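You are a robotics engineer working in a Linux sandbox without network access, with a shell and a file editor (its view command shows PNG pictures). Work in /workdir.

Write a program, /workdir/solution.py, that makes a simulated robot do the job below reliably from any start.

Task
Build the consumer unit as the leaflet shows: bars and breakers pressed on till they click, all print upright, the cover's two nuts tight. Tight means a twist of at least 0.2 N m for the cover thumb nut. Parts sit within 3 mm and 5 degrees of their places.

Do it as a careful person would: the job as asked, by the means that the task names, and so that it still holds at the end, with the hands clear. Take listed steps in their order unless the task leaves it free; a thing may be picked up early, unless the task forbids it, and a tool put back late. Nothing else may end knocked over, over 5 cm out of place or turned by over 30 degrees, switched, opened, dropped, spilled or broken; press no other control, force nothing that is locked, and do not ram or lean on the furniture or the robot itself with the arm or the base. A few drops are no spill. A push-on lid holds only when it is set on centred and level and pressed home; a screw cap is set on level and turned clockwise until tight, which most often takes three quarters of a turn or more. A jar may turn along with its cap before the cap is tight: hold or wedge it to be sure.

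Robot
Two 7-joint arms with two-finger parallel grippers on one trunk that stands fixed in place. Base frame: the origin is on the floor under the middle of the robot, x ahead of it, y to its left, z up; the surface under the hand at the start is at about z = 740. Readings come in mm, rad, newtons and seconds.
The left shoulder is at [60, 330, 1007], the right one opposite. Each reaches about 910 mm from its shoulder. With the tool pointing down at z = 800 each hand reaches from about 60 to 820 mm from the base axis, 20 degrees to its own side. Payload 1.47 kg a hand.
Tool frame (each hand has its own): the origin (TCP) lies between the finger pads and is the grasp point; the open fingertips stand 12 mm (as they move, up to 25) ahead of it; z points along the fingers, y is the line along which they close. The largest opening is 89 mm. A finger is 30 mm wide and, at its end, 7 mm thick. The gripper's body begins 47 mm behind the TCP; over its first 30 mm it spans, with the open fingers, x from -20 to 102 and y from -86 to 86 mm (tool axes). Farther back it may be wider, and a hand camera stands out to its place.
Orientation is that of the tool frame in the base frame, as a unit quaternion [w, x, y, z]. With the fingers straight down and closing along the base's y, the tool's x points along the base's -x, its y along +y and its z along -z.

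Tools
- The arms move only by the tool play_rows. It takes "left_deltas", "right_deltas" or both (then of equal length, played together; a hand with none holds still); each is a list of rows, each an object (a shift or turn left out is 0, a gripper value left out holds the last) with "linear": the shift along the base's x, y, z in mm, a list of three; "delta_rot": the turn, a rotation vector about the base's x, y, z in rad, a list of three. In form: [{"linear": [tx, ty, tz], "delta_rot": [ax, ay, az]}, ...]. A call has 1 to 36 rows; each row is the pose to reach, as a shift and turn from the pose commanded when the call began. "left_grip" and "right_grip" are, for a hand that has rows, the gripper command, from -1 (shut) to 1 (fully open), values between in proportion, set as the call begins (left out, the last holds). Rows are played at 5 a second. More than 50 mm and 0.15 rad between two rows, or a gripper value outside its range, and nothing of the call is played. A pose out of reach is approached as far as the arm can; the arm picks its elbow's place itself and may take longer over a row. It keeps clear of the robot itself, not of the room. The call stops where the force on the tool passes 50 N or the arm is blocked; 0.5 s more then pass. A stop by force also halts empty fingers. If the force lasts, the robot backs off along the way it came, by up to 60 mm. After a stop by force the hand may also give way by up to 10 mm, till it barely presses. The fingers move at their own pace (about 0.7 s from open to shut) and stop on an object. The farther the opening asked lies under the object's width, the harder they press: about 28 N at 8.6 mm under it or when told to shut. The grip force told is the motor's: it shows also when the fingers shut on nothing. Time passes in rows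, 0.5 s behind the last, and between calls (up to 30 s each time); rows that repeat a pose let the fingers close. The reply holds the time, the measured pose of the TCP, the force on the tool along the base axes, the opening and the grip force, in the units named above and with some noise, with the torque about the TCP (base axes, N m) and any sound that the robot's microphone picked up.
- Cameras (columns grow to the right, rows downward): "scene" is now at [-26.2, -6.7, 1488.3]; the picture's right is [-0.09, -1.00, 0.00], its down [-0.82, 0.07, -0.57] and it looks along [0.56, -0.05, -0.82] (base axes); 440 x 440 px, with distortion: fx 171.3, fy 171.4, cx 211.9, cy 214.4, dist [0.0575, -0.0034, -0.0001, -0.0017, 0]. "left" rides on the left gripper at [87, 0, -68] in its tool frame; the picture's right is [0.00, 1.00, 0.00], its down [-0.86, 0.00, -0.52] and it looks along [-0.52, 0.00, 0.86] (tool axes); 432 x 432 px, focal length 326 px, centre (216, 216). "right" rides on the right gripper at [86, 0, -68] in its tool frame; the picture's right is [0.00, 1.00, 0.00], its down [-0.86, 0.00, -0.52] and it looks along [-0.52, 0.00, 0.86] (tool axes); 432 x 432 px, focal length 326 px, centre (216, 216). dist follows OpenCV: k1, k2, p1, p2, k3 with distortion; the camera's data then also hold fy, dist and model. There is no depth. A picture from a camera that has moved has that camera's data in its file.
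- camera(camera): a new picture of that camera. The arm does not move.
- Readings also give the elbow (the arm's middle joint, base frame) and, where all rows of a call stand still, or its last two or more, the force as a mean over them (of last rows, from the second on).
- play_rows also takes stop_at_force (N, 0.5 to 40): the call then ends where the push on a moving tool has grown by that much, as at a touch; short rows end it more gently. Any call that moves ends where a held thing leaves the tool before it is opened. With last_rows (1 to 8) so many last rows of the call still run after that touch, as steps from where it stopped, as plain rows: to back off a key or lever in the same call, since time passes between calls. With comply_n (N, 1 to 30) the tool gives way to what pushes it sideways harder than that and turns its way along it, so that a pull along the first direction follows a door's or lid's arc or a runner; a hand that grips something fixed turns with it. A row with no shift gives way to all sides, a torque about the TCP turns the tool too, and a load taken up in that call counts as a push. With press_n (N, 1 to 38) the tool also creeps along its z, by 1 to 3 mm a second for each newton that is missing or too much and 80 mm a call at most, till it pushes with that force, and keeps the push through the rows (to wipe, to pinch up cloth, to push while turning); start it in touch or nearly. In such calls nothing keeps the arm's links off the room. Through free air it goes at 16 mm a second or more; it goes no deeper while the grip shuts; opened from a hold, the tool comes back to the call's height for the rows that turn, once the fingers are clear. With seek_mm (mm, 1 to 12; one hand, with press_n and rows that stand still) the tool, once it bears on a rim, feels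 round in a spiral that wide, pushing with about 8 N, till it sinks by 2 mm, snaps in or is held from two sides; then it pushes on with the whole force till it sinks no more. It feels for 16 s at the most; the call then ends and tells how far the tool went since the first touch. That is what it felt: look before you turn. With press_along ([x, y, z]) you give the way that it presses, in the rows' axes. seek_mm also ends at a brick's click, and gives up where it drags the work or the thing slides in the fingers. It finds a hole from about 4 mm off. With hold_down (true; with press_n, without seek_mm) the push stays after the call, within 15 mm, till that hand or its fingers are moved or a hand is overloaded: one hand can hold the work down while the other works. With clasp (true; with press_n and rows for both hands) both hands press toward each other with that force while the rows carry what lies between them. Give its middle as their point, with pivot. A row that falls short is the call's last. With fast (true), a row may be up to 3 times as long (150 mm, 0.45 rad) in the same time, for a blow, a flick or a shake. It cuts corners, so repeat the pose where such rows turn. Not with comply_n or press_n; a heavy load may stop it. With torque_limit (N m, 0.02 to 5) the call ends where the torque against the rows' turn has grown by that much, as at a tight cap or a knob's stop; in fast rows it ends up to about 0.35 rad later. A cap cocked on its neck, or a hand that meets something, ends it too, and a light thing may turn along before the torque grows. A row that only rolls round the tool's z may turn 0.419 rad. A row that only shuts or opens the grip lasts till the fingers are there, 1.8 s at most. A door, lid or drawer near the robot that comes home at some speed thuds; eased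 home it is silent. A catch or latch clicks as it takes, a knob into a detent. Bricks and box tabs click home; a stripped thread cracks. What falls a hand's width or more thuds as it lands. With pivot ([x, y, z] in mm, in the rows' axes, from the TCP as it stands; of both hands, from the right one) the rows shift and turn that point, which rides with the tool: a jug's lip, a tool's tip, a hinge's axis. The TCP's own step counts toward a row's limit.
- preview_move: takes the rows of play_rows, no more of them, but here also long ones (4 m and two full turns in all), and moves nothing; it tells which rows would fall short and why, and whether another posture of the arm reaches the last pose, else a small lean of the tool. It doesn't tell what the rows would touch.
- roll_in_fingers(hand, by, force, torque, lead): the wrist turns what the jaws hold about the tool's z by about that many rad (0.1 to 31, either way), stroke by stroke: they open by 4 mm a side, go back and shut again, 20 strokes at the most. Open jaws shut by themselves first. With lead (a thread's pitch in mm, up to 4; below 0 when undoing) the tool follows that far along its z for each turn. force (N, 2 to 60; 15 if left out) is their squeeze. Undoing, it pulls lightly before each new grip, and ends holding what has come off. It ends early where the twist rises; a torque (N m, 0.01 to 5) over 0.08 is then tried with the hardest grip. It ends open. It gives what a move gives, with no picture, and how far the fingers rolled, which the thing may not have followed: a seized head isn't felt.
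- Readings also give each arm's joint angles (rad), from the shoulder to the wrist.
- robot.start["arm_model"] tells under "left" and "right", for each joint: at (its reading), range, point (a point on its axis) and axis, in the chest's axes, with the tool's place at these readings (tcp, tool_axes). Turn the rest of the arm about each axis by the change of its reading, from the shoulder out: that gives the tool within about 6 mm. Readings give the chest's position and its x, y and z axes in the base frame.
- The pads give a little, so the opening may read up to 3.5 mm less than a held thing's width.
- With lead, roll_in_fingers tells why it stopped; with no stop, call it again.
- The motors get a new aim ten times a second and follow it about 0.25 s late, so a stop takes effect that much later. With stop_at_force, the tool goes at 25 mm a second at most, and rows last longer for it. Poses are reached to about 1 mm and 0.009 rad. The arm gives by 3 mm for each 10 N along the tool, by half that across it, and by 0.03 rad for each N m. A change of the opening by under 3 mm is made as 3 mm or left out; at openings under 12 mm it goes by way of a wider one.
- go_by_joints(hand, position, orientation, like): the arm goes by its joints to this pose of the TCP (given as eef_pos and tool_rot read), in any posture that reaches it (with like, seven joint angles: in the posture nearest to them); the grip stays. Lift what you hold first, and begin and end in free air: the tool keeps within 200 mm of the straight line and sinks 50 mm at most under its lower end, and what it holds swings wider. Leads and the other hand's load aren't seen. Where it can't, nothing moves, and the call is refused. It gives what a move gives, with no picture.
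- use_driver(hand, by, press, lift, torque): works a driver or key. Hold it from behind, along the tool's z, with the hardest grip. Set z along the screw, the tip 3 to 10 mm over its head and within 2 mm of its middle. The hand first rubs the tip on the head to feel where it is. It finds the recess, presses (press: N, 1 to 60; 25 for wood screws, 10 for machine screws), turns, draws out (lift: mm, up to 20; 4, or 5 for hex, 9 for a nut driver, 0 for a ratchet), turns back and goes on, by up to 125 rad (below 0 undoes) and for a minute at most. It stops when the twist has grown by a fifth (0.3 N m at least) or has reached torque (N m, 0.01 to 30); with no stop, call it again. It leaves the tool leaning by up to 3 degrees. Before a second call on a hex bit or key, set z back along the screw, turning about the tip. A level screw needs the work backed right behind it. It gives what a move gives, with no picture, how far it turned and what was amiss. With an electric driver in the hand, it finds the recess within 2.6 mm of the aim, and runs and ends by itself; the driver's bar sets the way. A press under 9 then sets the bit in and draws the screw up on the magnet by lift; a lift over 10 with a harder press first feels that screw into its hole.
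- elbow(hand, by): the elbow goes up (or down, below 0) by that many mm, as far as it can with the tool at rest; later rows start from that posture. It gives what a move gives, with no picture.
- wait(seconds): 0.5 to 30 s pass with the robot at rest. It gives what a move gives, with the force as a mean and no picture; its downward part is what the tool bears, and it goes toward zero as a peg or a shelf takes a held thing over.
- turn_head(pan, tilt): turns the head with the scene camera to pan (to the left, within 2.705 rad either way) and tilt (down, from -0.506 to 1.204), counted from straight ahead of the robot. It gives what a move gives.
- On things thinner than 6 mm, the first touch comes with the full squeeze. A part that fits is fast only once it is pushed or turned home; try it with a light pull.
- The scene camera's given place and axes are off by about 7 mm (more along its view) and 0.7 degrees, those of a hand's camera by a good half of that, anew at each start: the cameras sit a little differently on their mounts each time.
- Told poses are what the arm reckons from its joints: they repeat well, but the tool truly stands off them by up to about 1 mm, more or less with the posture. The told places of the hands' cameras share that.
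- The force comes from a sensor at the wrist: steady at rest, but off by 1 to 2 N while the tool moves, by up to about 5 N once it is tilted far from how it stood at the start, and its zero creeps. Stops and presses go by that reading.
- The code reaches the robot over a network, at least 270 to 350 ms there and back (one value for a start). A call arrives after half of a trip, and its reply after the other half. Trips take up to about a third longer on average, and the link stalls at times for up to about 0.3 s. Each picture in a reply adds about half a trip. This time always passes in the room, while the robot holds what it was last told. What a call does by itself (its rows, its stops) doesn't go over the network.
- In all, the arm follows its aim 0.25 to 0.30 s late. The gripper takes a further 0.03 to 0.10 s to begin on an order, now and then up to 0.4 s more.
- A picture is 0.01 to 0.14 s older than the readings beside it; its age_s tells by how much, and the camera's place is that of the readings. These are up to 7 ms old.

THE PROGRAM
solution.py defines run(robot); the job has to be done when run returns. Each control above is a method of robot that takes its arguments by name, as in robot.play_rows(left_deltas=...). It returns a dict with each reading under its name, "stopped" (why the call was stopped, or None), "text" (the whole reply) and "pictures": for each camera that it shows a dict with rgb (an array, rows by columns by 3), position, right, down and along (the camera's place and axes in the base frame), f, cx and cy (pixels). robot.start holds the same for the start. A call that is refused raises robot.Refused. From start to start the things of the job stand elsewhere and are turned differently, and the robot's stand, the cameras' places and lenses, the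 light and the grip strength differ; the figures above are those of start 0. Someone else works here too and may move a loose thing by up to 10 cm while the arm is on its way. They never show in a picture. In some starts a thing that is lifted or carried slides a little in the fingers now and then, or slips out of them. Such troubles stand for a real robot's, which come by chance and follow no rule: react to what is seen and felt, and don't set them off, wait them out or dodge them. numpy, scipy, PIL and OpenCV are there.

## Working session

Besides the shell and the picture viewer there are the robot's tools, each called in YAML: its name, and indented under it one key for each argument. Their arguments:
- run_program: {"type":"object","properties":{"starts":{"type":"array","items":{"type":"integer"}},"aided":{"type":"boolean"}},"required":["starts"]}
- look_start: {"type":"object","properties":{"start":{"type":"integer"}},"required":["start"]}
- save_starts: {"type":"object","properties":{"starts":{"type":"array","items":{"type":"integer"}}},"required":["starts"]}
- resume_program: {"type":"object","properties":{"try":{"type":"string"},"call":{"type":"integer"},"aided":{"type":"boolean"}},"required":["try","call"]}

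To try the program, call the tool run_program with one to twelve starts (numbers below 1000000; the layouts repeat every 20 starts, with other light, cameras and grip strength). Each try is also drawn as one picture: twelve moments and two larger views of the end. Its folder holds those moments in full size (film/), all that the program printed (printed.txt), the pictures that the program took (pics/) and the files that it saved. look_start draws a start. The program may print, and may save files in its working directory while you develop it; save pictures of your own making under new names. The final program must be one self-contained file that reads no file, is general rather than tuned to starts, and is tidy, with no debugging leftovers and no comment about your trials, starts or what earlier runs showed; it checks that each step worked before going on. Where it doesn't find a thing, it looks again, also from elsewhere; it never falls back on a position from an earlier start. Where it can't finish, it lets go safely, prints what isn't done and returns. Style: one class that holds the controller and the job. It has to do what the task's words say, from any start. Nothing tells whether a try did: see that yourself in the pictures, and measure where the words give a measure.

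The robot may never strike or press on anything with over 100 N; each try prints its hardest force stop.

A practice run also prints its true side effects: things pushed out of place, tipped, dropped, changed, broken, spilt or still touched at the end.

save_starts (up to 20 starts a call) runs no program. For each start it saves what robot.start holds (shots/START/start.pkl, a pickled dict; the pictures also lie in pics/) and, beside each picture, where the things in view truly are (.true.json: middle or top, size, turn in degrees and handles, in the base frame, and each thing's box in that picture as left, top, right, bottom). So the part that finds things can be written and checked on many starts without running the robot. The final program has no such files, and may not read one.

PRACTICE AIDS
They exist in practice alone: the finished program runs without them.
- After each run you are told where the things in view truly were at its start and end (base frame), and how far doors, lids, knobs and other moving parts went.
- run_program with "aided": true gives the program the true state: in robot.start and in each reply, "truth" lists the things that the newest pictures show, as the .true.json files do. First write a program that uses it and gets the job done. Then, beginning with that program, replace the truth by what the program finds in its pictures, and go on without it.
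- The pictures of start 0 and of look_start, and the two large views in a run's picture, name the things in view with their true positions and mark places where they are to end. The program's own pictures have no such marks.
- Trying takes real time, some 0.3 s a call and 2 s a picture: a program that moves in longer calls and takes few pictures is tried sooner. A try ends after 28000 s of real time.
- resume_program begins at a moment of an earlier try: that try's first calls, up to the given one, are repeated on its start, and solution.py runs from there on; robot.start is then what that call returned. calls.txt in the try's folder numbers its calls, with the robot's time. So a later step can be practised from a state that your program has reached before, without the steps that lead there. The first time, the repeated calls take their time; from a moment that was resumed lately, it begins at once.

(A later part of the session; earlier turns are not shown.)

```bash
cd /workdir; ls -la . src dev; cat src/p1_geometry.py
```

```text
.:
total 52
drwxr-xr-x  9 agent agent 4096 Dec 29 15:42 .
drwxr-xr-x 22 root  root  4096 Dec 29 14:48 ..
drwxr-xr-x  2 agent agent 4096 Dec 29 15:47 dev
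drwxr-xr-x  2 agent agent 4096 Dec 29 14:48 pics
drwxr-xr-x 29 agent agent 4096 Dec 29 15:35 runs
drwxr-xr-x 22 agent agent 4096 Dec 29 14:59 shots
-rw-r--r--  1 agent agent 7201 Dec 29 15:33 solution.py
drwxr-xr-x  2 agent agent 4096 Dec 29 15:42 src
drwxr-xr-x  3 agent agent 4096 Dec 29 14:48 start0
drwxr-xr-x  2 agent agent 4096 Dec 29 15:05 v

dev:
total 100
drwxr-xr-x 2 agent agent 4096 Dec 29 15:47 .
drwxr-xr-x 9 agent agent 4096 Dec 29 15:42 ..
-rw-r--r-- 1 agent agent 3244 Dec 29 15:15 base.py
-rw-r--r-- 1 agent agent  320 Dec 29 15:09 cams17.pkl
-rw-r--r-- 1 agent agent  695 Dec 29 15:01 e1.py
-rw-r--r-- 1 agent agent 1883 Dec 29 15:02 e2.py
-rw-r--r-- 1 agent agent 1885 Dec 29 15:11 e3.py
-rw-r--r-- 1 agent agent 1640 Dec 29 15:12 e4.py
-rw-r--r-- 1 agent agent 1003 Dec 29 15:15 e5.py
-rw-r--r-- 1 agent agent 1800 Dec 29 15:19 e6.py
-rw-r--r-- 1 agent agent  870 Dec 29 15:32 e7.py
-rw-r--r-- 1 agent agent 3062 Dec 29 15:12 kin.py
-rw-r--r-- 1 agent agent 1385 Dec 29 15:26 lay.py
-rw-r--r-- 1 agent agent 1060 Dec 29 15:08 mb.pkl
-rw-r--r-- 1 agent agent 1628 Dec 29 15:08 mb.py
-rw-r--r-- 1 agent agent 1263 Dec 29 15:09 mb2.py
-rw-r--r-- 1 agent agent 2399 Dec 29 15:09 mc.py
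-rw-r--r-- 1 agent agent 4420 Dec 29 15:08 meas.py
-rw-r--r-- 1 agent agent 1988 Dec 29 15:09 mm.py
-rw-r--r-- 1 agent agent  906 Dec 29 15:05 mont.py
-rw-r--r-- 1 agent agent  936 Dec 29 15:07 rect.py
-rw-r--r-- 1 agent agent  784 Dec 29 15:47 t1.py
-rw-r--r-- 1 agent agent  393 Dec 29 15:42 t2.py
-rw-r--r-- 1 agent agent 1708 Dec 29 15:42 vt.py

src:
total 44
drwxr-xr-x 2 agent agent  4096 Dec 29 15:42 .
drwxr-xr-x 9 agent agent  4096 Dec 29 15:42 ..
-rw-r--r-- 1 agent agent  6166 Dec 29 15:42 p1_geometry.py
-rw-r--r-- 1 agent agent 10893 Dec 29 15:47 p2_models.py
-rw-r--r-- 1 agent agent 14566 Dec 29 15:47 p4_vision.py
"""Builds the consumer unit: three bars, seven modules, the cover and its two nuts.

Every thing is modelled as a few boxes. The same model serves to find it in the
hand cameras' pictures, to measure its pose from its edges, to choose grasps and
to keep the arms clear of it. Lengths are in mm, angles in rad; a pose is a 4x4
matrix, and a box is the 4x4 map of the cube [-1, 1]^3.
"""
import itertools
from types import SimpleNamespace

import cv2
import numpy as np
from scipy.spatial.transform import Rotation

cv2.setNumThreads(1)

X, Y, Z = np.eye(3)
HANDS = ("left", "right")
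OTHER = {"left": "right", "right": "left"}


# ---------------------------------------------------------------- geometry

def dot(a, b):
    return np.sum(a * b, axis=-1)


def length(v):
    return np.linalg.norm(v, axis=-1)


def unit(v):
    return v / np.maximum(length(v), 1e-12)[..., None]


def turn(axis, angle):
    """Rotation matrices about unit axes; both arguments broadcast."""
    angle = np.asarray(angle, float)[..., None, None]
    cross = np.cross(np.asarray(axis, float)[..., None, :], -np.eye(3))
    return np.eye(3) + np.sin(angle) * cross + (1 - np.cos(angle)) * (cross @ cross)


def turn_vector(rotation):
    return Rotation.from_matrix(rotation).as_rotvec()


def rotate(rotation, v):
    return (rotation @ np.asarray(v, float)[..., None])[..., 0]


def frame(rotation=np.eye(3), position=(0, 0, 0)):
    rotation, position = np.asarray(rotation, float), np.asarray(position, float)
    pose = np.zeros(np.broadcast_shapes(rotation.shape[:-2], position.shape[:-1]) + (4, 4))
    pose[..., :3, :3], pose[..., :3, 3], pose[..., 3, 3] = rotation, position, 1
    return pose


def shift(v):
    return frame(position=v)


def spin(axis, angle, about=(0, 0, 0)):
    """The pose change that turns about an axis through a point."""
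    rotation = turn(axis, angle)
    return frame(rotation, about - rotate(rotation, about))


def place(pose, points):
    return rotate(pose[..., :3, :3], points) + pose[..., :3, 3]


def inverse(pose):
    return np.linalg.inv(pose)


def apart(a, b, point=(0, 0, 0)):
    """How far two poses put a point apart, and the angle between them."""
    return length(place(a, point) - place(b, point)), length(turn_vector(a[:3, :3] @ b[:3, :3].T))


def angle_about(axis, p, q):
    """The turn about an axis that brings p toward q."""
    return np.arctan2(dot(axis, np.cross(p, q)), dot(p, q) - dot(axis, p) * dot(axis, q))


def angles_for(h, axis, p, value):
    """The two turns of p about an axis after which h . p equals a value (NaN if none)."""
    fixed = dot(h, axis) * dot(axis, p)
    a, b = dot(h, p) - fixed, dot(h, np.cross(axis, p))
    cosine = (value - fixed) / np.maximum(np.hypot(a, b), 1e-9)
    spread = np.where(abs(cosine) <= 1, np.arccos(np.clip(cosine, -1, 1)), np.nan)
    return np.arctan2(b, a) + np.stack([spread, -spread])


def box(x0, x1, y0, y1, z0, z1):
    low, high = np.array([x0, y0, z0], float), np.array([x1, y1, z1], float)
    return frame(np.diag(abs(high - low) / 2), (low + high) / 2)


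def beam(a, b, half_width, half_thickness, side=X, overhang=0.0):
    """Boxes that run from a to b, with their width as nearly along `side` as can be."""
    a, b = np.asarray(a, float), np.asarray(b, float)
    along = unit(b - a)
    normal = unit(np.cross(along, side) + 1e-6)
    columns = [np.cross(normal, along) * half_width, normal * half_thickness,
               (b - a) / 2 + along * overhang]
    return frame(np.stack(columns, -1), (a + b) / 2)


def extent(boxes):
    """Half the size of the boxes along the axes of the frame they are given in."""
    return abs(boxes[..., :3, :3]).sum(-1)


def lowest(boxes):
    return (boxes[..., 2, 3] - extent(boxes)[..., 2]).min(-1)


def separation(a, b):
    """A lower bound on the distance of paired boxes; below zero they overlap."""
    edges_a, edges_b = a[:, :3, :3], b[:, :3, :3]
    axes_a, axes_b = unit(edges_a.swapaxes(1, 2)), unit(edges_b.swapaxes(1, 2))
    crossed = np.cross(axes_a[:, :, None], axes_b[:, None]).reshape(-1, 9, 3)
    axes = np.concatenate([axes_a, axes_b, unit(crossed + 1e-9)], 1)
    between = abs(axes @ (b[:, :3, 3:] - a[:, :3, 3:]))[..., 0]
    return (between - abs(axes @ edges_a).sum(-1) - abs(axes @ edges_b).sum(-1)).max(-1)


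def clearance(movers, obstacles, cap=20.0):
    """For each set of boxes (..., n, 4, 4), its distance from the obstacles, up to a cap."""
    sets = movers.reshape((-1,) + movers.shape[-3:])
    result = np.full(len(sets), float(cap))
    centres, halves = obstacles[:, :3, 3].astype("f4"), extent(obstacles).astype("f4")
    for first in range(0, len(sets), 64):
        chunk = sets[first:first + 64]
        own_centres, own_halves = chunk[..., :3, 3].astype("f4"), extent(chunk).astype("f4")
        near = np.ones(chunk.shape[:2] + (len(obstacles),), bool)
        for k in range(3):
            near &= (abs(own_centres[..., k, None] - centres[:, k])
                     < own_halves[..., k, None] + halves[:, k] + cap)
        i, j, k = np.nonzero(near)
        if len(i):
            np.minimum.at(result, first + i, separation(chunk[i, j], obstacles[k]))
    return result.reshape(movers.shape[:-3])


def hidden(points, eye, boxes, skin=0.25):
    """Which points have a box between them and the eye; the boxes' outer skin is clear."""
    if not len(points):
        return np.zeros(0, bool)
    middle = points.mean(0)
    sight = eye - middle
    offsets = boxes[:, :3, 3] - middle
    nearest = np.clip(offsets @ sight / (sight @ sight), 0, 1)[:, None] * sight
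    boxes = boxes[length(offsets - nearest) < length(extent(boxes)) + length(points - middle).max()]
    into = inverse(boxes).astype("f4")
    bound = np.maximum(1 - skin / np.linalg.norm(boxes[:, :3, :3], axis=1), 0.01)[..., None].astype("f4")
    start = into[:, :3, :3] @ points.T.astype("f4") + into[:, :3, 3:]
    way = place(into, eye).astype("f4")[..., None] - start
    way[way == 0] = 1e-9
    a, b = (-bound - start) / way, (bound - start) / way
    enter, leave = np.minimum(a, b).max(1), np.maximum(a, b).min(1)
    return ((leave > np.maximum(enter, 0)) & (enter < 1)).any(0)
```

```bash
cd /workdir; cat src/p2_models.py
```

```text
# ---------------------------------------------------------------- models

# Each material's red, green and blue as shares of the largest of the three.
TINTS = {
    "white": (1.0, 1.0, 1.0), "black": (1.0, 1.0, 1.0), "wood": (1.0, 0.85, 0.63),
    "red": (1.0, 0.22, 0.21), "orange": (1.0, 0.53, 0.24), "yellow": (1.0, 0.83, 0.2),
    "green": (0.33, 1.0, 0.47), "blue": (0.29, 0.5, 1.0), "purple": (0.69, 0.39, 1.0),
    "brass": (1.0, 0.82, 0.38),
}
UPRIGHT = [np.eye(3)]
ON_A_SIDE = list(turn(Y, [np.pi / 2, -np.pi / 2]))
ON_AN_END = list(turn(X, [np.pi / 2, -np.pi / 2]))
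FULL_OPENING = 88.9


def ring(centre, axis, radius, count=16):
    """Points on a circle and its direction at each."""
    spokes = rotate(turn(axis, np.arange(count) * 2 * np.pi / count), np.roll(axis, 1))
    return centre + radius * spokes, np.cross(axis, spokes)


def line(a, b, count):
    """Points on a straight edge and its direction at each."""
    points = np.linspace(a, b, count)
    return points, np.tile(unit(points[-1] - points[0]), (count, 1))


def make_shape(parts, rests, step, marks=(), pinches=(), box_edges=True, yaws=(-np.pi, np.pi)):
    """Samples the visible edges and faces of a union of (material, box) parts.

    A later part covers an earlier one, and parts 1 mm thin are only paint. `marks` are
    further edges, `rests` the rotations in which the thing can lie on the table, and
    `pinches` the (box, axis) pairs that it may be gripped across.
    """
    boxes = np.array([b for _, b in parts])
    materials = np.array(["air"] + [m for m, _ in parts])
    into = inverse(boxes)[:, None]

    def material_at(points):
        inside = (abs(place(into, points)) <= 1).all(-1)
        return materials[(inside * np.arange(1, len(boxes) + 1)[:, None]).max(0)]

    def spread(half, spacing):
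        count = max(1, round(2 * length(half) / spacing))
        return ((np.arange(count) + 0.5) / count * 2 - 1)[:, None] * half

    edges, faces = list(marks), []
    for material, b in parts:
        centre = b[:3, 3]
        for k in range(3):
            u, v, w = np.roll(b[:3, :3].T, k, axis=0)
            for su, sv in itertools.product((-1, 1), repeat=2):
                points = centre + su * u + sv * v + spread(w, step)
                around = np.array([material_at(points + 0.3 * (i * unit(u) + j * unit(v)))
                                   for i, j in ((1, 1), (1, -1), (-1, -1), (-1, 1))])
                air = (around == "air").sum(0)
                mixed = ((around != "air") & (around != material)).any(0)
                points = points[(air == 3) | (mixed & (air > 0))]
                if box_edges:
                    edges.append((points, np.tile(unit(w), (len(points), 1))))
            for side in (w, -w):
                grid = spread(0.8 * u, 1.5 * step)[:, None] + spread(0.8 * v, 1.5 * step)
                points = centre + side + grid.reshape(-1, 3)
                points = points[(material_at(points + 0.3 * unit(side)) == "air")
                                & (material_at(points - 0.3 * unit(side)) == material)]
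                if min(length(u), length(v)) > 2.2 and (material in TINTS or material == "paint"):
                    faces.append((points, np.tile(unit(side), (len(points), 1)),
                                  np.full(len(points), material, "U8")))
    edge_points, edge_ways = map(np.concatenate, zip(*edges))
    distinct = np.sort(np.unique(np.round(edge_points, 1), axis=0, return_index=True)[1])
    face_points, face_normals, face_materials = map(np.concatenate, zip(*faces))
    volumes = abs(np.linalg.det(boxes))
    solid = np.array([np.linalg.norm(b[:3, :3], axis=0).min() > 0.51 for b in boxes])
    return SimpleNamespace(
        boxes=boxes[solid], rests=rests, pinches=pinches, yaws=yaws, box_edges=box_edges, grasps=None,
        centre=volumes @ boxes[:, :3, 3] / volumes.sum(), radius=length(edge_points[:, :2]).max(),
        edges=edge_points[distinct], edge_ways=edge_ways[distinct],
        faces=face_points, normals=face_normals, materials=face_materials)


def module_shape(width):
    """A breaker or switch: x across the rail's slot, the toggle toward -y, z up."""
    w = width / 2
    body, nose = box(-w, w, -40, 40, 5, 44), box(-w, w, -22.5, 22.5, 44, 62)
    parts = [("white", body), ("white", nose),
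             ("white", box(-w, w, -40, -18.5, 0, 5)), ("white", box(-w, w, 18.5, 40, 0, 5)),
             ("paint", box(2.5 - w, w - 2.5, -21, -10, 62, 70)),
             ("paint", box(0.8 - w, w - 0.8, 4, 21.7, 61, 62))]
    return make_shape(parts, UPRIGHT + ON_A_SIDE + ON_AN_END, 3.0, pinches=[
        (nose, 1), (body, 1), (body, 0),
        (box(-w, w, -40, -23, 0, 44), 2), (box(-w, w, 23, 40, 0, 44), 2)])


def terminal_shape():
    body = box(-40, 40, -7, 7, 0, 16)
    parts = [("paint", body), ("brass", box(-34, 34, -4, 4, 16, 25))]
    return make_shape(parts, UPRIGHT + list(ON_AN_END[:1]), 3.0,
                      pinches=[(body, 1), (body, 0), (box(-34, 34, -4, 4, 0, 27), 2)])


def busbar_shape():
    body = box(-80, 80, -6, 6, 0, 20)
    teeth = [("copper", box(x - 4.5, x + 4.5, -3, 3, 20, 27)) for x in range(-72, 73, 18)]
    return make_shape([("paint", body)] + teeth, UPRIGHT + list(ON_AN_END[:1]), 3.0,
                      pinches=[(body, 1), (box(-76, 76, -3, 3, 0, 27), 2)])


def nut_shape():
    parts = [("brass", box(-12.2, 12.2, -4.6, 4.6, 0, 16)), ("brass", box(-4.6, 4.6, -12.2, 12.2, 0, 16)),
             ("brass", box(-9.2, 9.2, -9.2, 9.2, 0, 16)), ("black", box(-2.3, 2.3, -2.3, 2.3, 15, 16))]
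    rings = [ring(15.6 * Z, Z, 12.8, 28), ring(0.5 * Z, Z, 12.8, 28), ring(16 * Z, Z, 3, 10)]
    return make_shape(parts, UPRIGHT, 3.0, rings, box_edges=False, yaws=(0, 0))


def cover_shape():
    ribs = [box(-80, 80, y - 6, y + 6, 3, 21) for y in (42, -58)]
    parts = [("white", box(-118, 118, 15.5, 100, 0, 3)), ("white", box(-118, 118, -100, -31.5, 0, 3)),
             ("white", box(-118, -82, -31.5, 15.5, 0, 3)), ("white", box(82, 118, -31.5, 15.5, 0, 3)),
             ("yellow", box(-75, 75, -89, -77, 2, 3))] + [("grey", rib) for rib in ribs]
    rings = [ring(np.array([x, 0, 3]), Z, 4, 10) for x in (-STUD_X, STUD_X)]
    return make_shape(parts, UPRIGHT, 5.0, rings, pinches=[(ribs[0], 1)])


def base_shape():
    """The base: x along the rail toward the main switch, y toward the terminal bars."""
    parts = [("white", box(-115, 115, -97, 97, 0, 3)), ("metal", box(-81.8, 81.8, -25.5, 9.5, 10.8, 12.8))]
    rings = []
    for s in (-1, 1):
        parts += [("white", box(-118, 118, s * 97, s * 100, 0, RIM)),
                  ("white", box(s * 115, s * 118, -97, 97, 0, RIM)),
                  ("black", box(s * 81.8, s * 86.4, -27.5, 11.5, 3, 29.5)),
                  ("black", box(s * 80.8, s * 83.3, -64.7, -48.8, 3, 12)),
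                  ("black", box(s * 67, s * 80.8, -64.7, -62.2, 3, 12))]
        for x in (-52, 52):
            parts.append(("black", box(x + s * 40.8, x + s * 43.3, 47.8, 68.2, 3, 12)))
            parts += [("black", box(x + s * 27, x + s * 40.8, y, y + 2.5, 3, 12)) for y in (47.8, 65.7)]
        rings += [ring(np.array([x, s * y, 28]), Y, 12) for x in (-70, 0, 70) for y in (97, 100)]
    for name, kind in KINDS.items():
        if name in BARS:
            x, y, half = kind.seat[0], kind.seat[1], (80, 6) if name == "busbar" else (40, 7)
            parts.append((kind.paint, box(x - half[0], x + half[0], y - half[1], y + half[1], 2, 3)))
        elif name in MODULES:
            x, half = kind.seat[0], 17 if kind.shape == "double" else 8
            parts.append((kind.paint, box(x - half, x + half, -7, 3.9, 11.8, 12.8)))
    shape = make_shape(parts, UPRIGHT, 6.0, rings)
    posts = [box(x - r, x + r, -r, r, 3, top) for x in (-STUD_X, STUD_X) for r, top in ((5.3, RIM), (3, STUD_TOP))]
    shape.boxes = np.concatenate([shape.boxes, posts])
    return shape


def leaflet_shape():
    """A board that faces the robot and leans back over its foot, with bare table before it."""
    parts = [("wood", box(-260, 260, -125, -100, -0.9, 0)), ("foot", box(-210, 210, -94, 96.5, 0, 2)),
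             ("white", beam((0, -95, 1), (0, 93, 264), 210, 1))]
    parts += [("wood", box(s * 215, s * 260, -100, 0, -0.9, 0)) for s in (-1, 1)]
    marks = [line((-208, -96.5, 1), (208, -96.5, 1), 50)]
    for x in (-210.3, 210.3):
        marks += [line((x, -90, 2), (x, 94, 2), 20), line((x, -93, 6), (x, 90, 262), 30)]
    return make_shape(parts, UPRIGHT, 12.0, marks, box_edges=False, yaws=(-2.6, -0.5))


def finger_tip(opening):
    """How far the fingertips stand ahead of the TCP."""
    return np.sqrt(55 ** 2 - (opening / 2 - 9) ** 2) - 29.9


def gripper_boxes(opening):
    """The gripper in its tool frame: two pads first, then the rest from front to back."""
    w, tip = opening / 2, finger_tip(opening)
    elbow_y, elbow_z = 52 + 0.7 * w, -44 - 0.013 * w * w
    sides = [[box(-15, 15, s * w, s * (w + 7), tip - 42, tip),
              box(-8, 8, s * (w + 7), s * (w + 14.5), tip - 42, tip - 9),
              box(-14, 14, s * (w + 1), s * (w + 20), -50, tip - 40),
              beam((0, s * (w + 14), tip - 46), (0, s * elbow_y, elbow_z), 11, 7, overhang=3)] for s in (-1, 1)]
    return np.array([b for pair in zip(*sides) for b in pair] + [
        box(-25, 33, -55, 55, -100, -47), box(-9, 9, -elbow_y - 4, elbow_y + 4, -90, elbow_z),
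        box(74, 110, -15, 15, -101, -66), box(33, 80, -7, 7, -128, -90), box(-58, -25, -22, 22, -123, -81),
        box(-39, 39, -53, 53, -150, -100), box(-43, 43, -43, 43, -200, -150)])


RIM, STUD_X, STUD_TOP = 54.0, 101.0, 73.0
NOSE_TOP, NUT_WIDTH, NUT_HEIGHT = 70.0, 26.4, 16.0
BARS = ("busbar", "earth bar", "neutral bar")
MODULES = ("main switch", "earth leakage module", "hob breaker", "oven breaker",
           "socket breaker", "fridge breaker", "light breaker")
NUTS = ("first nut", "second nut")

# Every thing's shape, the colour of its painted faces and its place in the base's frame.
KINDS = {name: SimpleNamespace(shape=shape, paint=paint, seat=seat and np.array(seat, float))
         for name, shape, paint, seat in [
    ("leaflet", "leaflet", None, None),
    ("base", "base", None, None),
    ("busbar", "busbar", "orange", (0, -55.5, 3)),
    ("earth bar", "terminal", "green", (52, 58, 3)),
    ("neutral bar", "terminal", "blue", (-52, 58, 3)),
    ("main switch", "double", "red", (63, -8, 7.8)),
    ("earth leakage module", "double", "yellow", (27, -8, 7.8)),
    ("hob breaker", "single", "black", (0, -8, 7.8)),
    ("oven breaker", "single", "purple", (-18, -8, 7.8)),
    ("socket breaker", "single", "blue", (-36, -8, 7.8)),
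    ("fridge breaker", "single", "orange", (-54, -8, 7.8)),
    ("light breaker", "single", "green", (-72, -8, 7.8)),
    ("cover", "cover", None, (0, 0, RIM)),
    ("first nut", "nut", None, (STUD_X, 0, RIM + 3)),
    ("second nut", "nut", None, (-STUD_X, 0, RIM + 3)),
]}
```

```bash
cd /workdir; cat src/p4_vision.py
```

```text
    # ------------------------------------------------------------ seeing

    def make_shot(self, hand, picture):
        """A picture with the told camera pose and the parts of the robot that block its view."""
        u, _, v = np.linalg.svd(np.stack([picture[k] for k in ("right", "down", "along")], 1))
        rgb = np.asarray(picture["rgb"], np.float32)
        f, cx, cy = picture["f"], picture["cx"] - 0.5, picture["cy"] - 0.5
        blockers = [self.tool(hand) @ gripper_boxes(self.width(hand))[:8], self.robot_boxes(OTHER[hand])]
        return SimpleNamespace(
            hand=hand, rgb=rgb, told=frame(u @ v, picture["position"]), blockers=np.concatenate(blockers),
            lens=np.array([[f, 0, cx], [0, f, cy], [0, 0, 1]]), level=np.percentile(rgb.max(-1), 90))

    def shoot(self, hand):
        return self.make_shot(hand, self.robot.camera(camera=hand)["pictures"][hand])

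    def camera(self, shot):
        return shot.told @ self.mount[shot.hand]

    def project(self, shot, points):
        """The pixels of points, and their depths."""
        camera = self.camera(shot)
        rays = (points - camera[:3, 3]) @ camera[:3, :3] @ shot.lens.T
        return rays[..., :2] / np.maximum(rays[..., 2:], 1), rays[..., 2]

    def in_sight(self, shot, points, solids):
        """Which points lie in the picture with neither the solids nor the robot before them."""
        pixels, depth = self.project(shot, points)
        seen = (depth > 20) & (pixels > 4).all(1) & (pixels < shot.rgb.shape[0] - 5).all(1)
        eye = self.camera(shot)[:3, 3]
        seen[seen] = ~hidden(points[seen], eye, solids)
        seen[seen] = ~hidden(points[seen], eye, shot.blockers, skin=-1.8)
        return seen

    @staticmethod
    def sample(shot, pixels):
        pixels = np.asarray(pixels, np.float32)
        flat = pixels.reshape(len(pixels), -1, 2)
        colours = cv2.remap(shot.rgb, flat, None, cv2.INTER_LINEAR, borderMode=cv2.BORDER_REPLICATE)
        return colours.reshape(pixels.shape[:-1] + (3,))

    def balanced(self, shot, colours):
        """Colours without the camera's cast, on a scale where the picture's bright parts are 1."""
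        return colours * (self.gains[shot.hand] / shot.level).astype("f4")

    @staticmethod
    def likeness(colours, material):
        """How well balanced colours match a material, from 0 to 1."""
        value = np.maximum(colours.max(-1), 1e-3)
        off = colours / value[..., None] - np.float32(TINTS[material])
        if material == "black":
            return np.clip((0.62 - value) / 0.15, 0, 1) * np.exp(-dot(off, off) * (value / 0.16) ** 2 / 2)
        spread = 0.13 if material in ("white", "wood") else 0.2
        return np.clip((value - 0.12) / 0.15, 0, 1) * np.exp(-dot(off, off) / (2 * spread ** 2))

    def find_edges(self, shot, points, ways, reach):
        """For points on model edges, the picture's nearest strong edge within a reach in pixels.

        Gives the edges' normals in the picture, the offsets along them and the contrasts.
        """
        pixels = self.project(shot, points)[0]
        along = unit(self.project(shot, points + 0.1 * ways)[0] - pixels)
        normals = along[:, ::-1] * (1, -1)
        steps = np.arange(-reach - 1, reach + 1.01, 0.5)
        across = pixels[:, None] + normals[:, None] * steps[:, None]
        profile = sum(self.sample(shot, across + k * along[:, None]) for k in (-1.2, 0, 1.2)) / 3
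        slope = length(profile[:, 2:] - profile[:, :-2])
        before, at, after = slope[:, :-2], slope[:, 1:-1], slope[:, 2:]
        steps = steps[2:-2]
        merit = np.sqrt(at) * (at >= before) * (at >= after) * np.exp(-0.5 * (steps / reach) ** 2)
        best = np.arange(len(points)), merit.argmax(1)
        bend = np.minimum(before[best] - 2 * at[best] + after[best], -1e-6)
        offsets = steps[best[1]] + 0.25 * np.clip((before[best] - after[best]) / bend, -1, 1)
        contrast = (merit[best] > 0) * at[best] / (profile.mean((1, 2)) + 0.25 * shot.level)
        return normals, offsets, contrast

    def edge_equations(self, shot, points, ways, reach):
        """Robustly weighted edge offsets, and their change per mm that each point moves."""
        normals, offsets, contrast = self.find_edges(shot, points, ways, reach)
        pixels = self.project(shot, points)[0]
        rates = np.stack([dot(self.project(shot, points + 0.01 * axis)[0] - pixels, normals) / 0.01
                          for axis in (X, Y, Z)], 1)
        weights = np.clip((contrast - 0.03) / 0.09, 0, 1)
        return rates, offsets, weights

    @staticmethod
    def solve(rows, offsets, weights, reach, prior, drift):
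        """One robust least-squares step, drawn back by the prior against the drift so far."""
        step = np.zeros(rows.shape[1])
        for scale in (reach, reach / 2.5, reach / 5):
            trust = weights / (1 + ((offsets - rows @ step) / scale) ** 2) ** 2
            normal = (rows.T * trust) @ rows + np.diag(prior)
            step = np.linalg.solve(normal, (rows.T * trust) @ offsets - prior * drift)
        return step

    @staticmethod
    def motion_rows(rates, points, axes, pivot):
        """The offsets' change with a shift along, and a turn about, axes through a pivot."""
        return np.hstack([rates @ axes, np.cross(points - pivot, rates) @ axes])

    @staticmethod
    def nudged(pose, step, axes, pivot):
        angle = axes @ step[3:]
        return shift(axes @ step[:3]) @ spin(unit(angle), length(angle), pivot) @ pose

    def fit(self, shape, pose, shots, others, slack=ON_TABLE, axes=np.eye(3), reaches=(5, 3, 2)):
        """Moves a shape till its edges lie on those in the pictures.

        `slack` tells how far it may be off along and about the axes; `others` may hide it.
        """
        drift, seen = np.zeros(6), None
        for reach in reaches:
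            points, ways = place(pose, shape.edges), rotate(pose[:3, :3], shape.edge_ways)
            if seen is None or reach == reaches[-1]:
                solids = np.concatenate([pose @ shape.boxes, others])
                seen = [self.in_sight(shot, points, solids) for shot in shots]
            found = [(points[s],) + self.edge_equations(shot, points[s], ways[s], reach)
                     for shot, s in zip(shots, seen) if s.any()]
            if not found:
                break
            points, rates, offsets, weights = map(np.concatenate, zip(*found))
            pivot = place(pose, shape.centre)
            step = self.solve(self.motion_rows(rates, points, axes, pivot), offsets, weights,
                              reach, np.asarray(slack) ** -2.0, drift)
            pose, drift = self.nudged(pose, step, axes, pivot), drift + step
        return pose

    def judge(self, shape, pose, shots, others, paints):
        """How well the pictures bear out a shape at a pose.

        Gives the share of it in view, the share of its edges found and, for each paint,
        how well its colours match.
        """
        solids = np.concatenate([pose @ shape.boxes, others])
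        points, ways = place(pose, shape.edges), rotate(pose[:3, :3], shape.edge_ways)
        faces, normals = place(pose, shape.faces), rotate(pose[:3, :3], shape.normals)
        hits, colours, materials, share = [], [], [], 0.0
        for shot in shots:
            eye = self.camera(shot)[:3, 3]
            seen = self.in_sight(shot, points, solids)
            if seen.sum() < 8:
                continue
            share = max(share, seen.sum() / (~hidden(points, eye, pose @ shape.boxes)).sum())
            _, offsets, contrast = self.find_edges(shot, points[seen], ways[seen], 2)
            hits.append(np.clip((contrast - 0.03) / 0.05, 0, 1) * np.exp(-0.5 * (offsets / 0.9) ** 2))
            seen = dot(unit(eye - faces), normals) > 0.35
            seen[seen] = self.in_sight(shot, faces[seen], solids)
            if seen.any():
                colours.append(self.balanced(shot, self.sample(shot, self.project(shot, faces[seen])[0])))
                materials.append(shape.materials[seen])
        if not colours:
            return 0.0, 0.0, dict.fromkeys(paints, 0.0)
        colours, materials = np.concatenate(colours), np.concatenate(materials)
        match = {}
        for paint in paints:
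            fits = [self.likeness(colours[materials == m], paint if m == "paint" else m).mean()
                    for m in np.unique(materials)]
            match[paint] = np.exp(np.log(np.maximum(fits, 0.01)).mean())
            if paint and "paint" not in materials:
                match[paint] *= 0.5
        return share, np.concatenate(hits).mean(), match

    def overhead(self, shots, height, area, cell):
        """The pictures laid onto a level plane: their colours, and their edges by doubled angle."""
        plane = np.array([[cell, 0, area[0, 0]], [0, cell, area[0, 1]], [0, 0, height], [0, 0, 1]])
        size = tuple(int(n) + 1 for n in (area[1] - area[0]) / cell)
        colours, edges = np.zeros(size[::-1] + (3,), "f4"), np.zeros(size[::-1] + (2,), "f4")
        total = np.full(size[::-1] + (1,), 1e-6, "f4")
        for shot in shots:
            camera = self.camera(shot)
            warp = dict(M=shot.lens @ inverse(camera)[:3] @ plane, dsize=size,
                        flags=cv2.INTER_LINEAR | cv2.WARP_INVERSE_MAP)
            blur = 0.35 * cell * shot.lens[0, 0] / abs(camera[2, 3] - height)
            view = cv2.warpPerspective(self.balanced(shot, cv2.GaussianBlur(shot.rgb, None, blur)), **warp)
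            weight = cv2.warpPerspective(self.view_weights(shot), **warp)
            weight = cv2.erode(weight, None)[..., None]
            logs = cv2.log(view + 0.2)
            gx, gy = cv2.Sobel(logs, -1, 1, 0, scale=1 / 8), cv2.Sobel(logs, -1, 0, 1, scale=1 / 8)
            add = np.ones((1, 3), "f4")
            xx, xy, yy = (cv2.transform(product, add) for product in (gx * gx, gx * gy, gy * gy))
            edges += weight * np.dstack([xx - yy, 2 * xy]) / (xx + yy + 0.006)[..., None]
            colours += weight * view
            total += weight
        return colours / total, cv2.GaussianBlur(edges / total, None, 0.7)

    def view_weights(self, shot):
        """Favours the pixels that look straight down, and leaves out the fingers."""
        camera, size = self.camera(shot), shot.rgb.shape[0]
        columns, rows = np.meshgrid(*[np.linspace(0, size - 1, 24)] * 2)
        rays = unit(np.dstack([columns, rows, np.ones_like(rows)]) @ inverse(shot.lens).T @ camera[:3, :3].T)
        weights = cv2.resize(np.clip(-rays[..., 2], 0, 1).astype("f4") ** 8, (size, size))
        corners = np.array(list(itertools.product((-1, 1), repeat=3)))
        for finger in shot.blockers[:8]:
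            pixels = np.clip(self.project(shot, place(finger, corners))[0], -2000, 2000)
            cv2.fillConvexPoly(weights, cv2.convexHull(pixels.astype(np.int32)), 0)
        return weights

    def lying(self, shape, rest, position=(0, 0), yaw=0.0, ground=0.0):
        """The pose of a shape that rests on the table with its centre over a position."""
        pose = frame(turn(Z, yaw) @ rest)
        pose[:2, 3] = position - place(pose, shape.centre)[:2]
        pose[2, 3] = self.table + ground - lowest(pose @ shape.boxes)
        return pose

    def template(self, shape, rest):
        """The level edges and the faces that a resting shape shows from above, about its centre."""
        def some(mask, count):
            own = np.flatnonzero(mask)
            return own[np.linspace(0, len(own) - 1, min(len(own), count)).astype(int)]

        pose = self.lying(shape, rest)
        solids, sky = pose @ shape.boxes, np.array([0, 0, 1e5])
        points, ways = place(pose, shape.edges), rotate(rest, shape.edge_ways)
        level = (abs(ways[:, 2]) < 0.1) & (points[:, 2] < self.table + 100)
        if shape.box_edges:
            level &= ~hidden(points + 0.1 * Z, sky, solids, skin=-0.01)
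        level = some(level, min(90, int(20 + 0.7 * shape.radius)))
        faces = place(pose, shape.faces)
        top = (rotate(rest, shape.normals)[:, 2] > 0.3) & (faces[:, 2] < self.table + 100)
        top &= ~hidden(faces, sky, solids)
        spots = [[(faces[i], m) for i in some(top & (shape.materials == m), 14)]
                 for m in np.unique(shape.materials[top])]
        return points[level], np.arctan2(ways[level, 1], ways[level, 0]), sum(spots, [])

    def propose(self, shape, rest, paints, views, area, count, ground):
        """The likeliest poses of a resting shape, by sliding its template over overhead views."""
        cell = 3.0 if shape.radius < 100 else 6.0
        points, angles, spots = self.template(shape, rest)
        reach = int(max(length(points[:, :2]).max(), *(length(p[:2]) for p, _ in spots)) / cell) + 2
        responses = {}

        def response(height, key):
            level = round((height - self.table + ground) / 6) * 6
            if (level, key) not in responses:
                colours, edges = views(self.table + level, cell)
                if isinstance(key, str):
                    match = np.max([self.likeness(colours, m) for m in (paints if key == "paint" else [key])], 0)
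                else:
                    match = -edges @ np.float32([np.cos(key * np.pi / 6), np.sin(key * np.pi / 6)])
                responses[level, key] = np.pad((100 * match).astype(np.int16), reach)
            return responses[level, key]

        def mean(entries, rotation):
            total = 0
            for point, key in entries:
                layer = response(point[2], key)
                i, j = np.round(rotation[:2] @ point / cell).astype(int) + reach
                total = total + layer[j:j + len(layer) - 2 * reach, i:i + layer.shape[1] - 2 * reach]
            return np.maximum(total, 0) * np.float32(0.01 / len(entries))

        best, best_yaw = -1, 0
        for yaw in np.arange(shape.yaws[0], shape.yaws[1] + 1e-6, np.pi / (reach + 8)):
            bins = (np.round((angles + yaw) * 12 / np.pi).astype(int) % 12).tolist()
            score = mean(list(zip(points, bins)), turn(Z, yaw)) * mean(spots, turn(Z, yaw))
            best_yaw = np.where(score > best, np.float32(yaw), best_yaw)
            best = np.maximum(best, score)
        rows, columns = np.nonzero((best == cv2.dilate(best, np.ones((9, 9), np.uint8))) & (best > 0.04))
        order = np.argsort(-best[rows, columns])[:count]
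        return [self.lying(shape, rest, area[0] + cell * np.array([i, j]), best_yaw[j, i], ground)
                for j, i in zip(rows[order], columns[order])]
```

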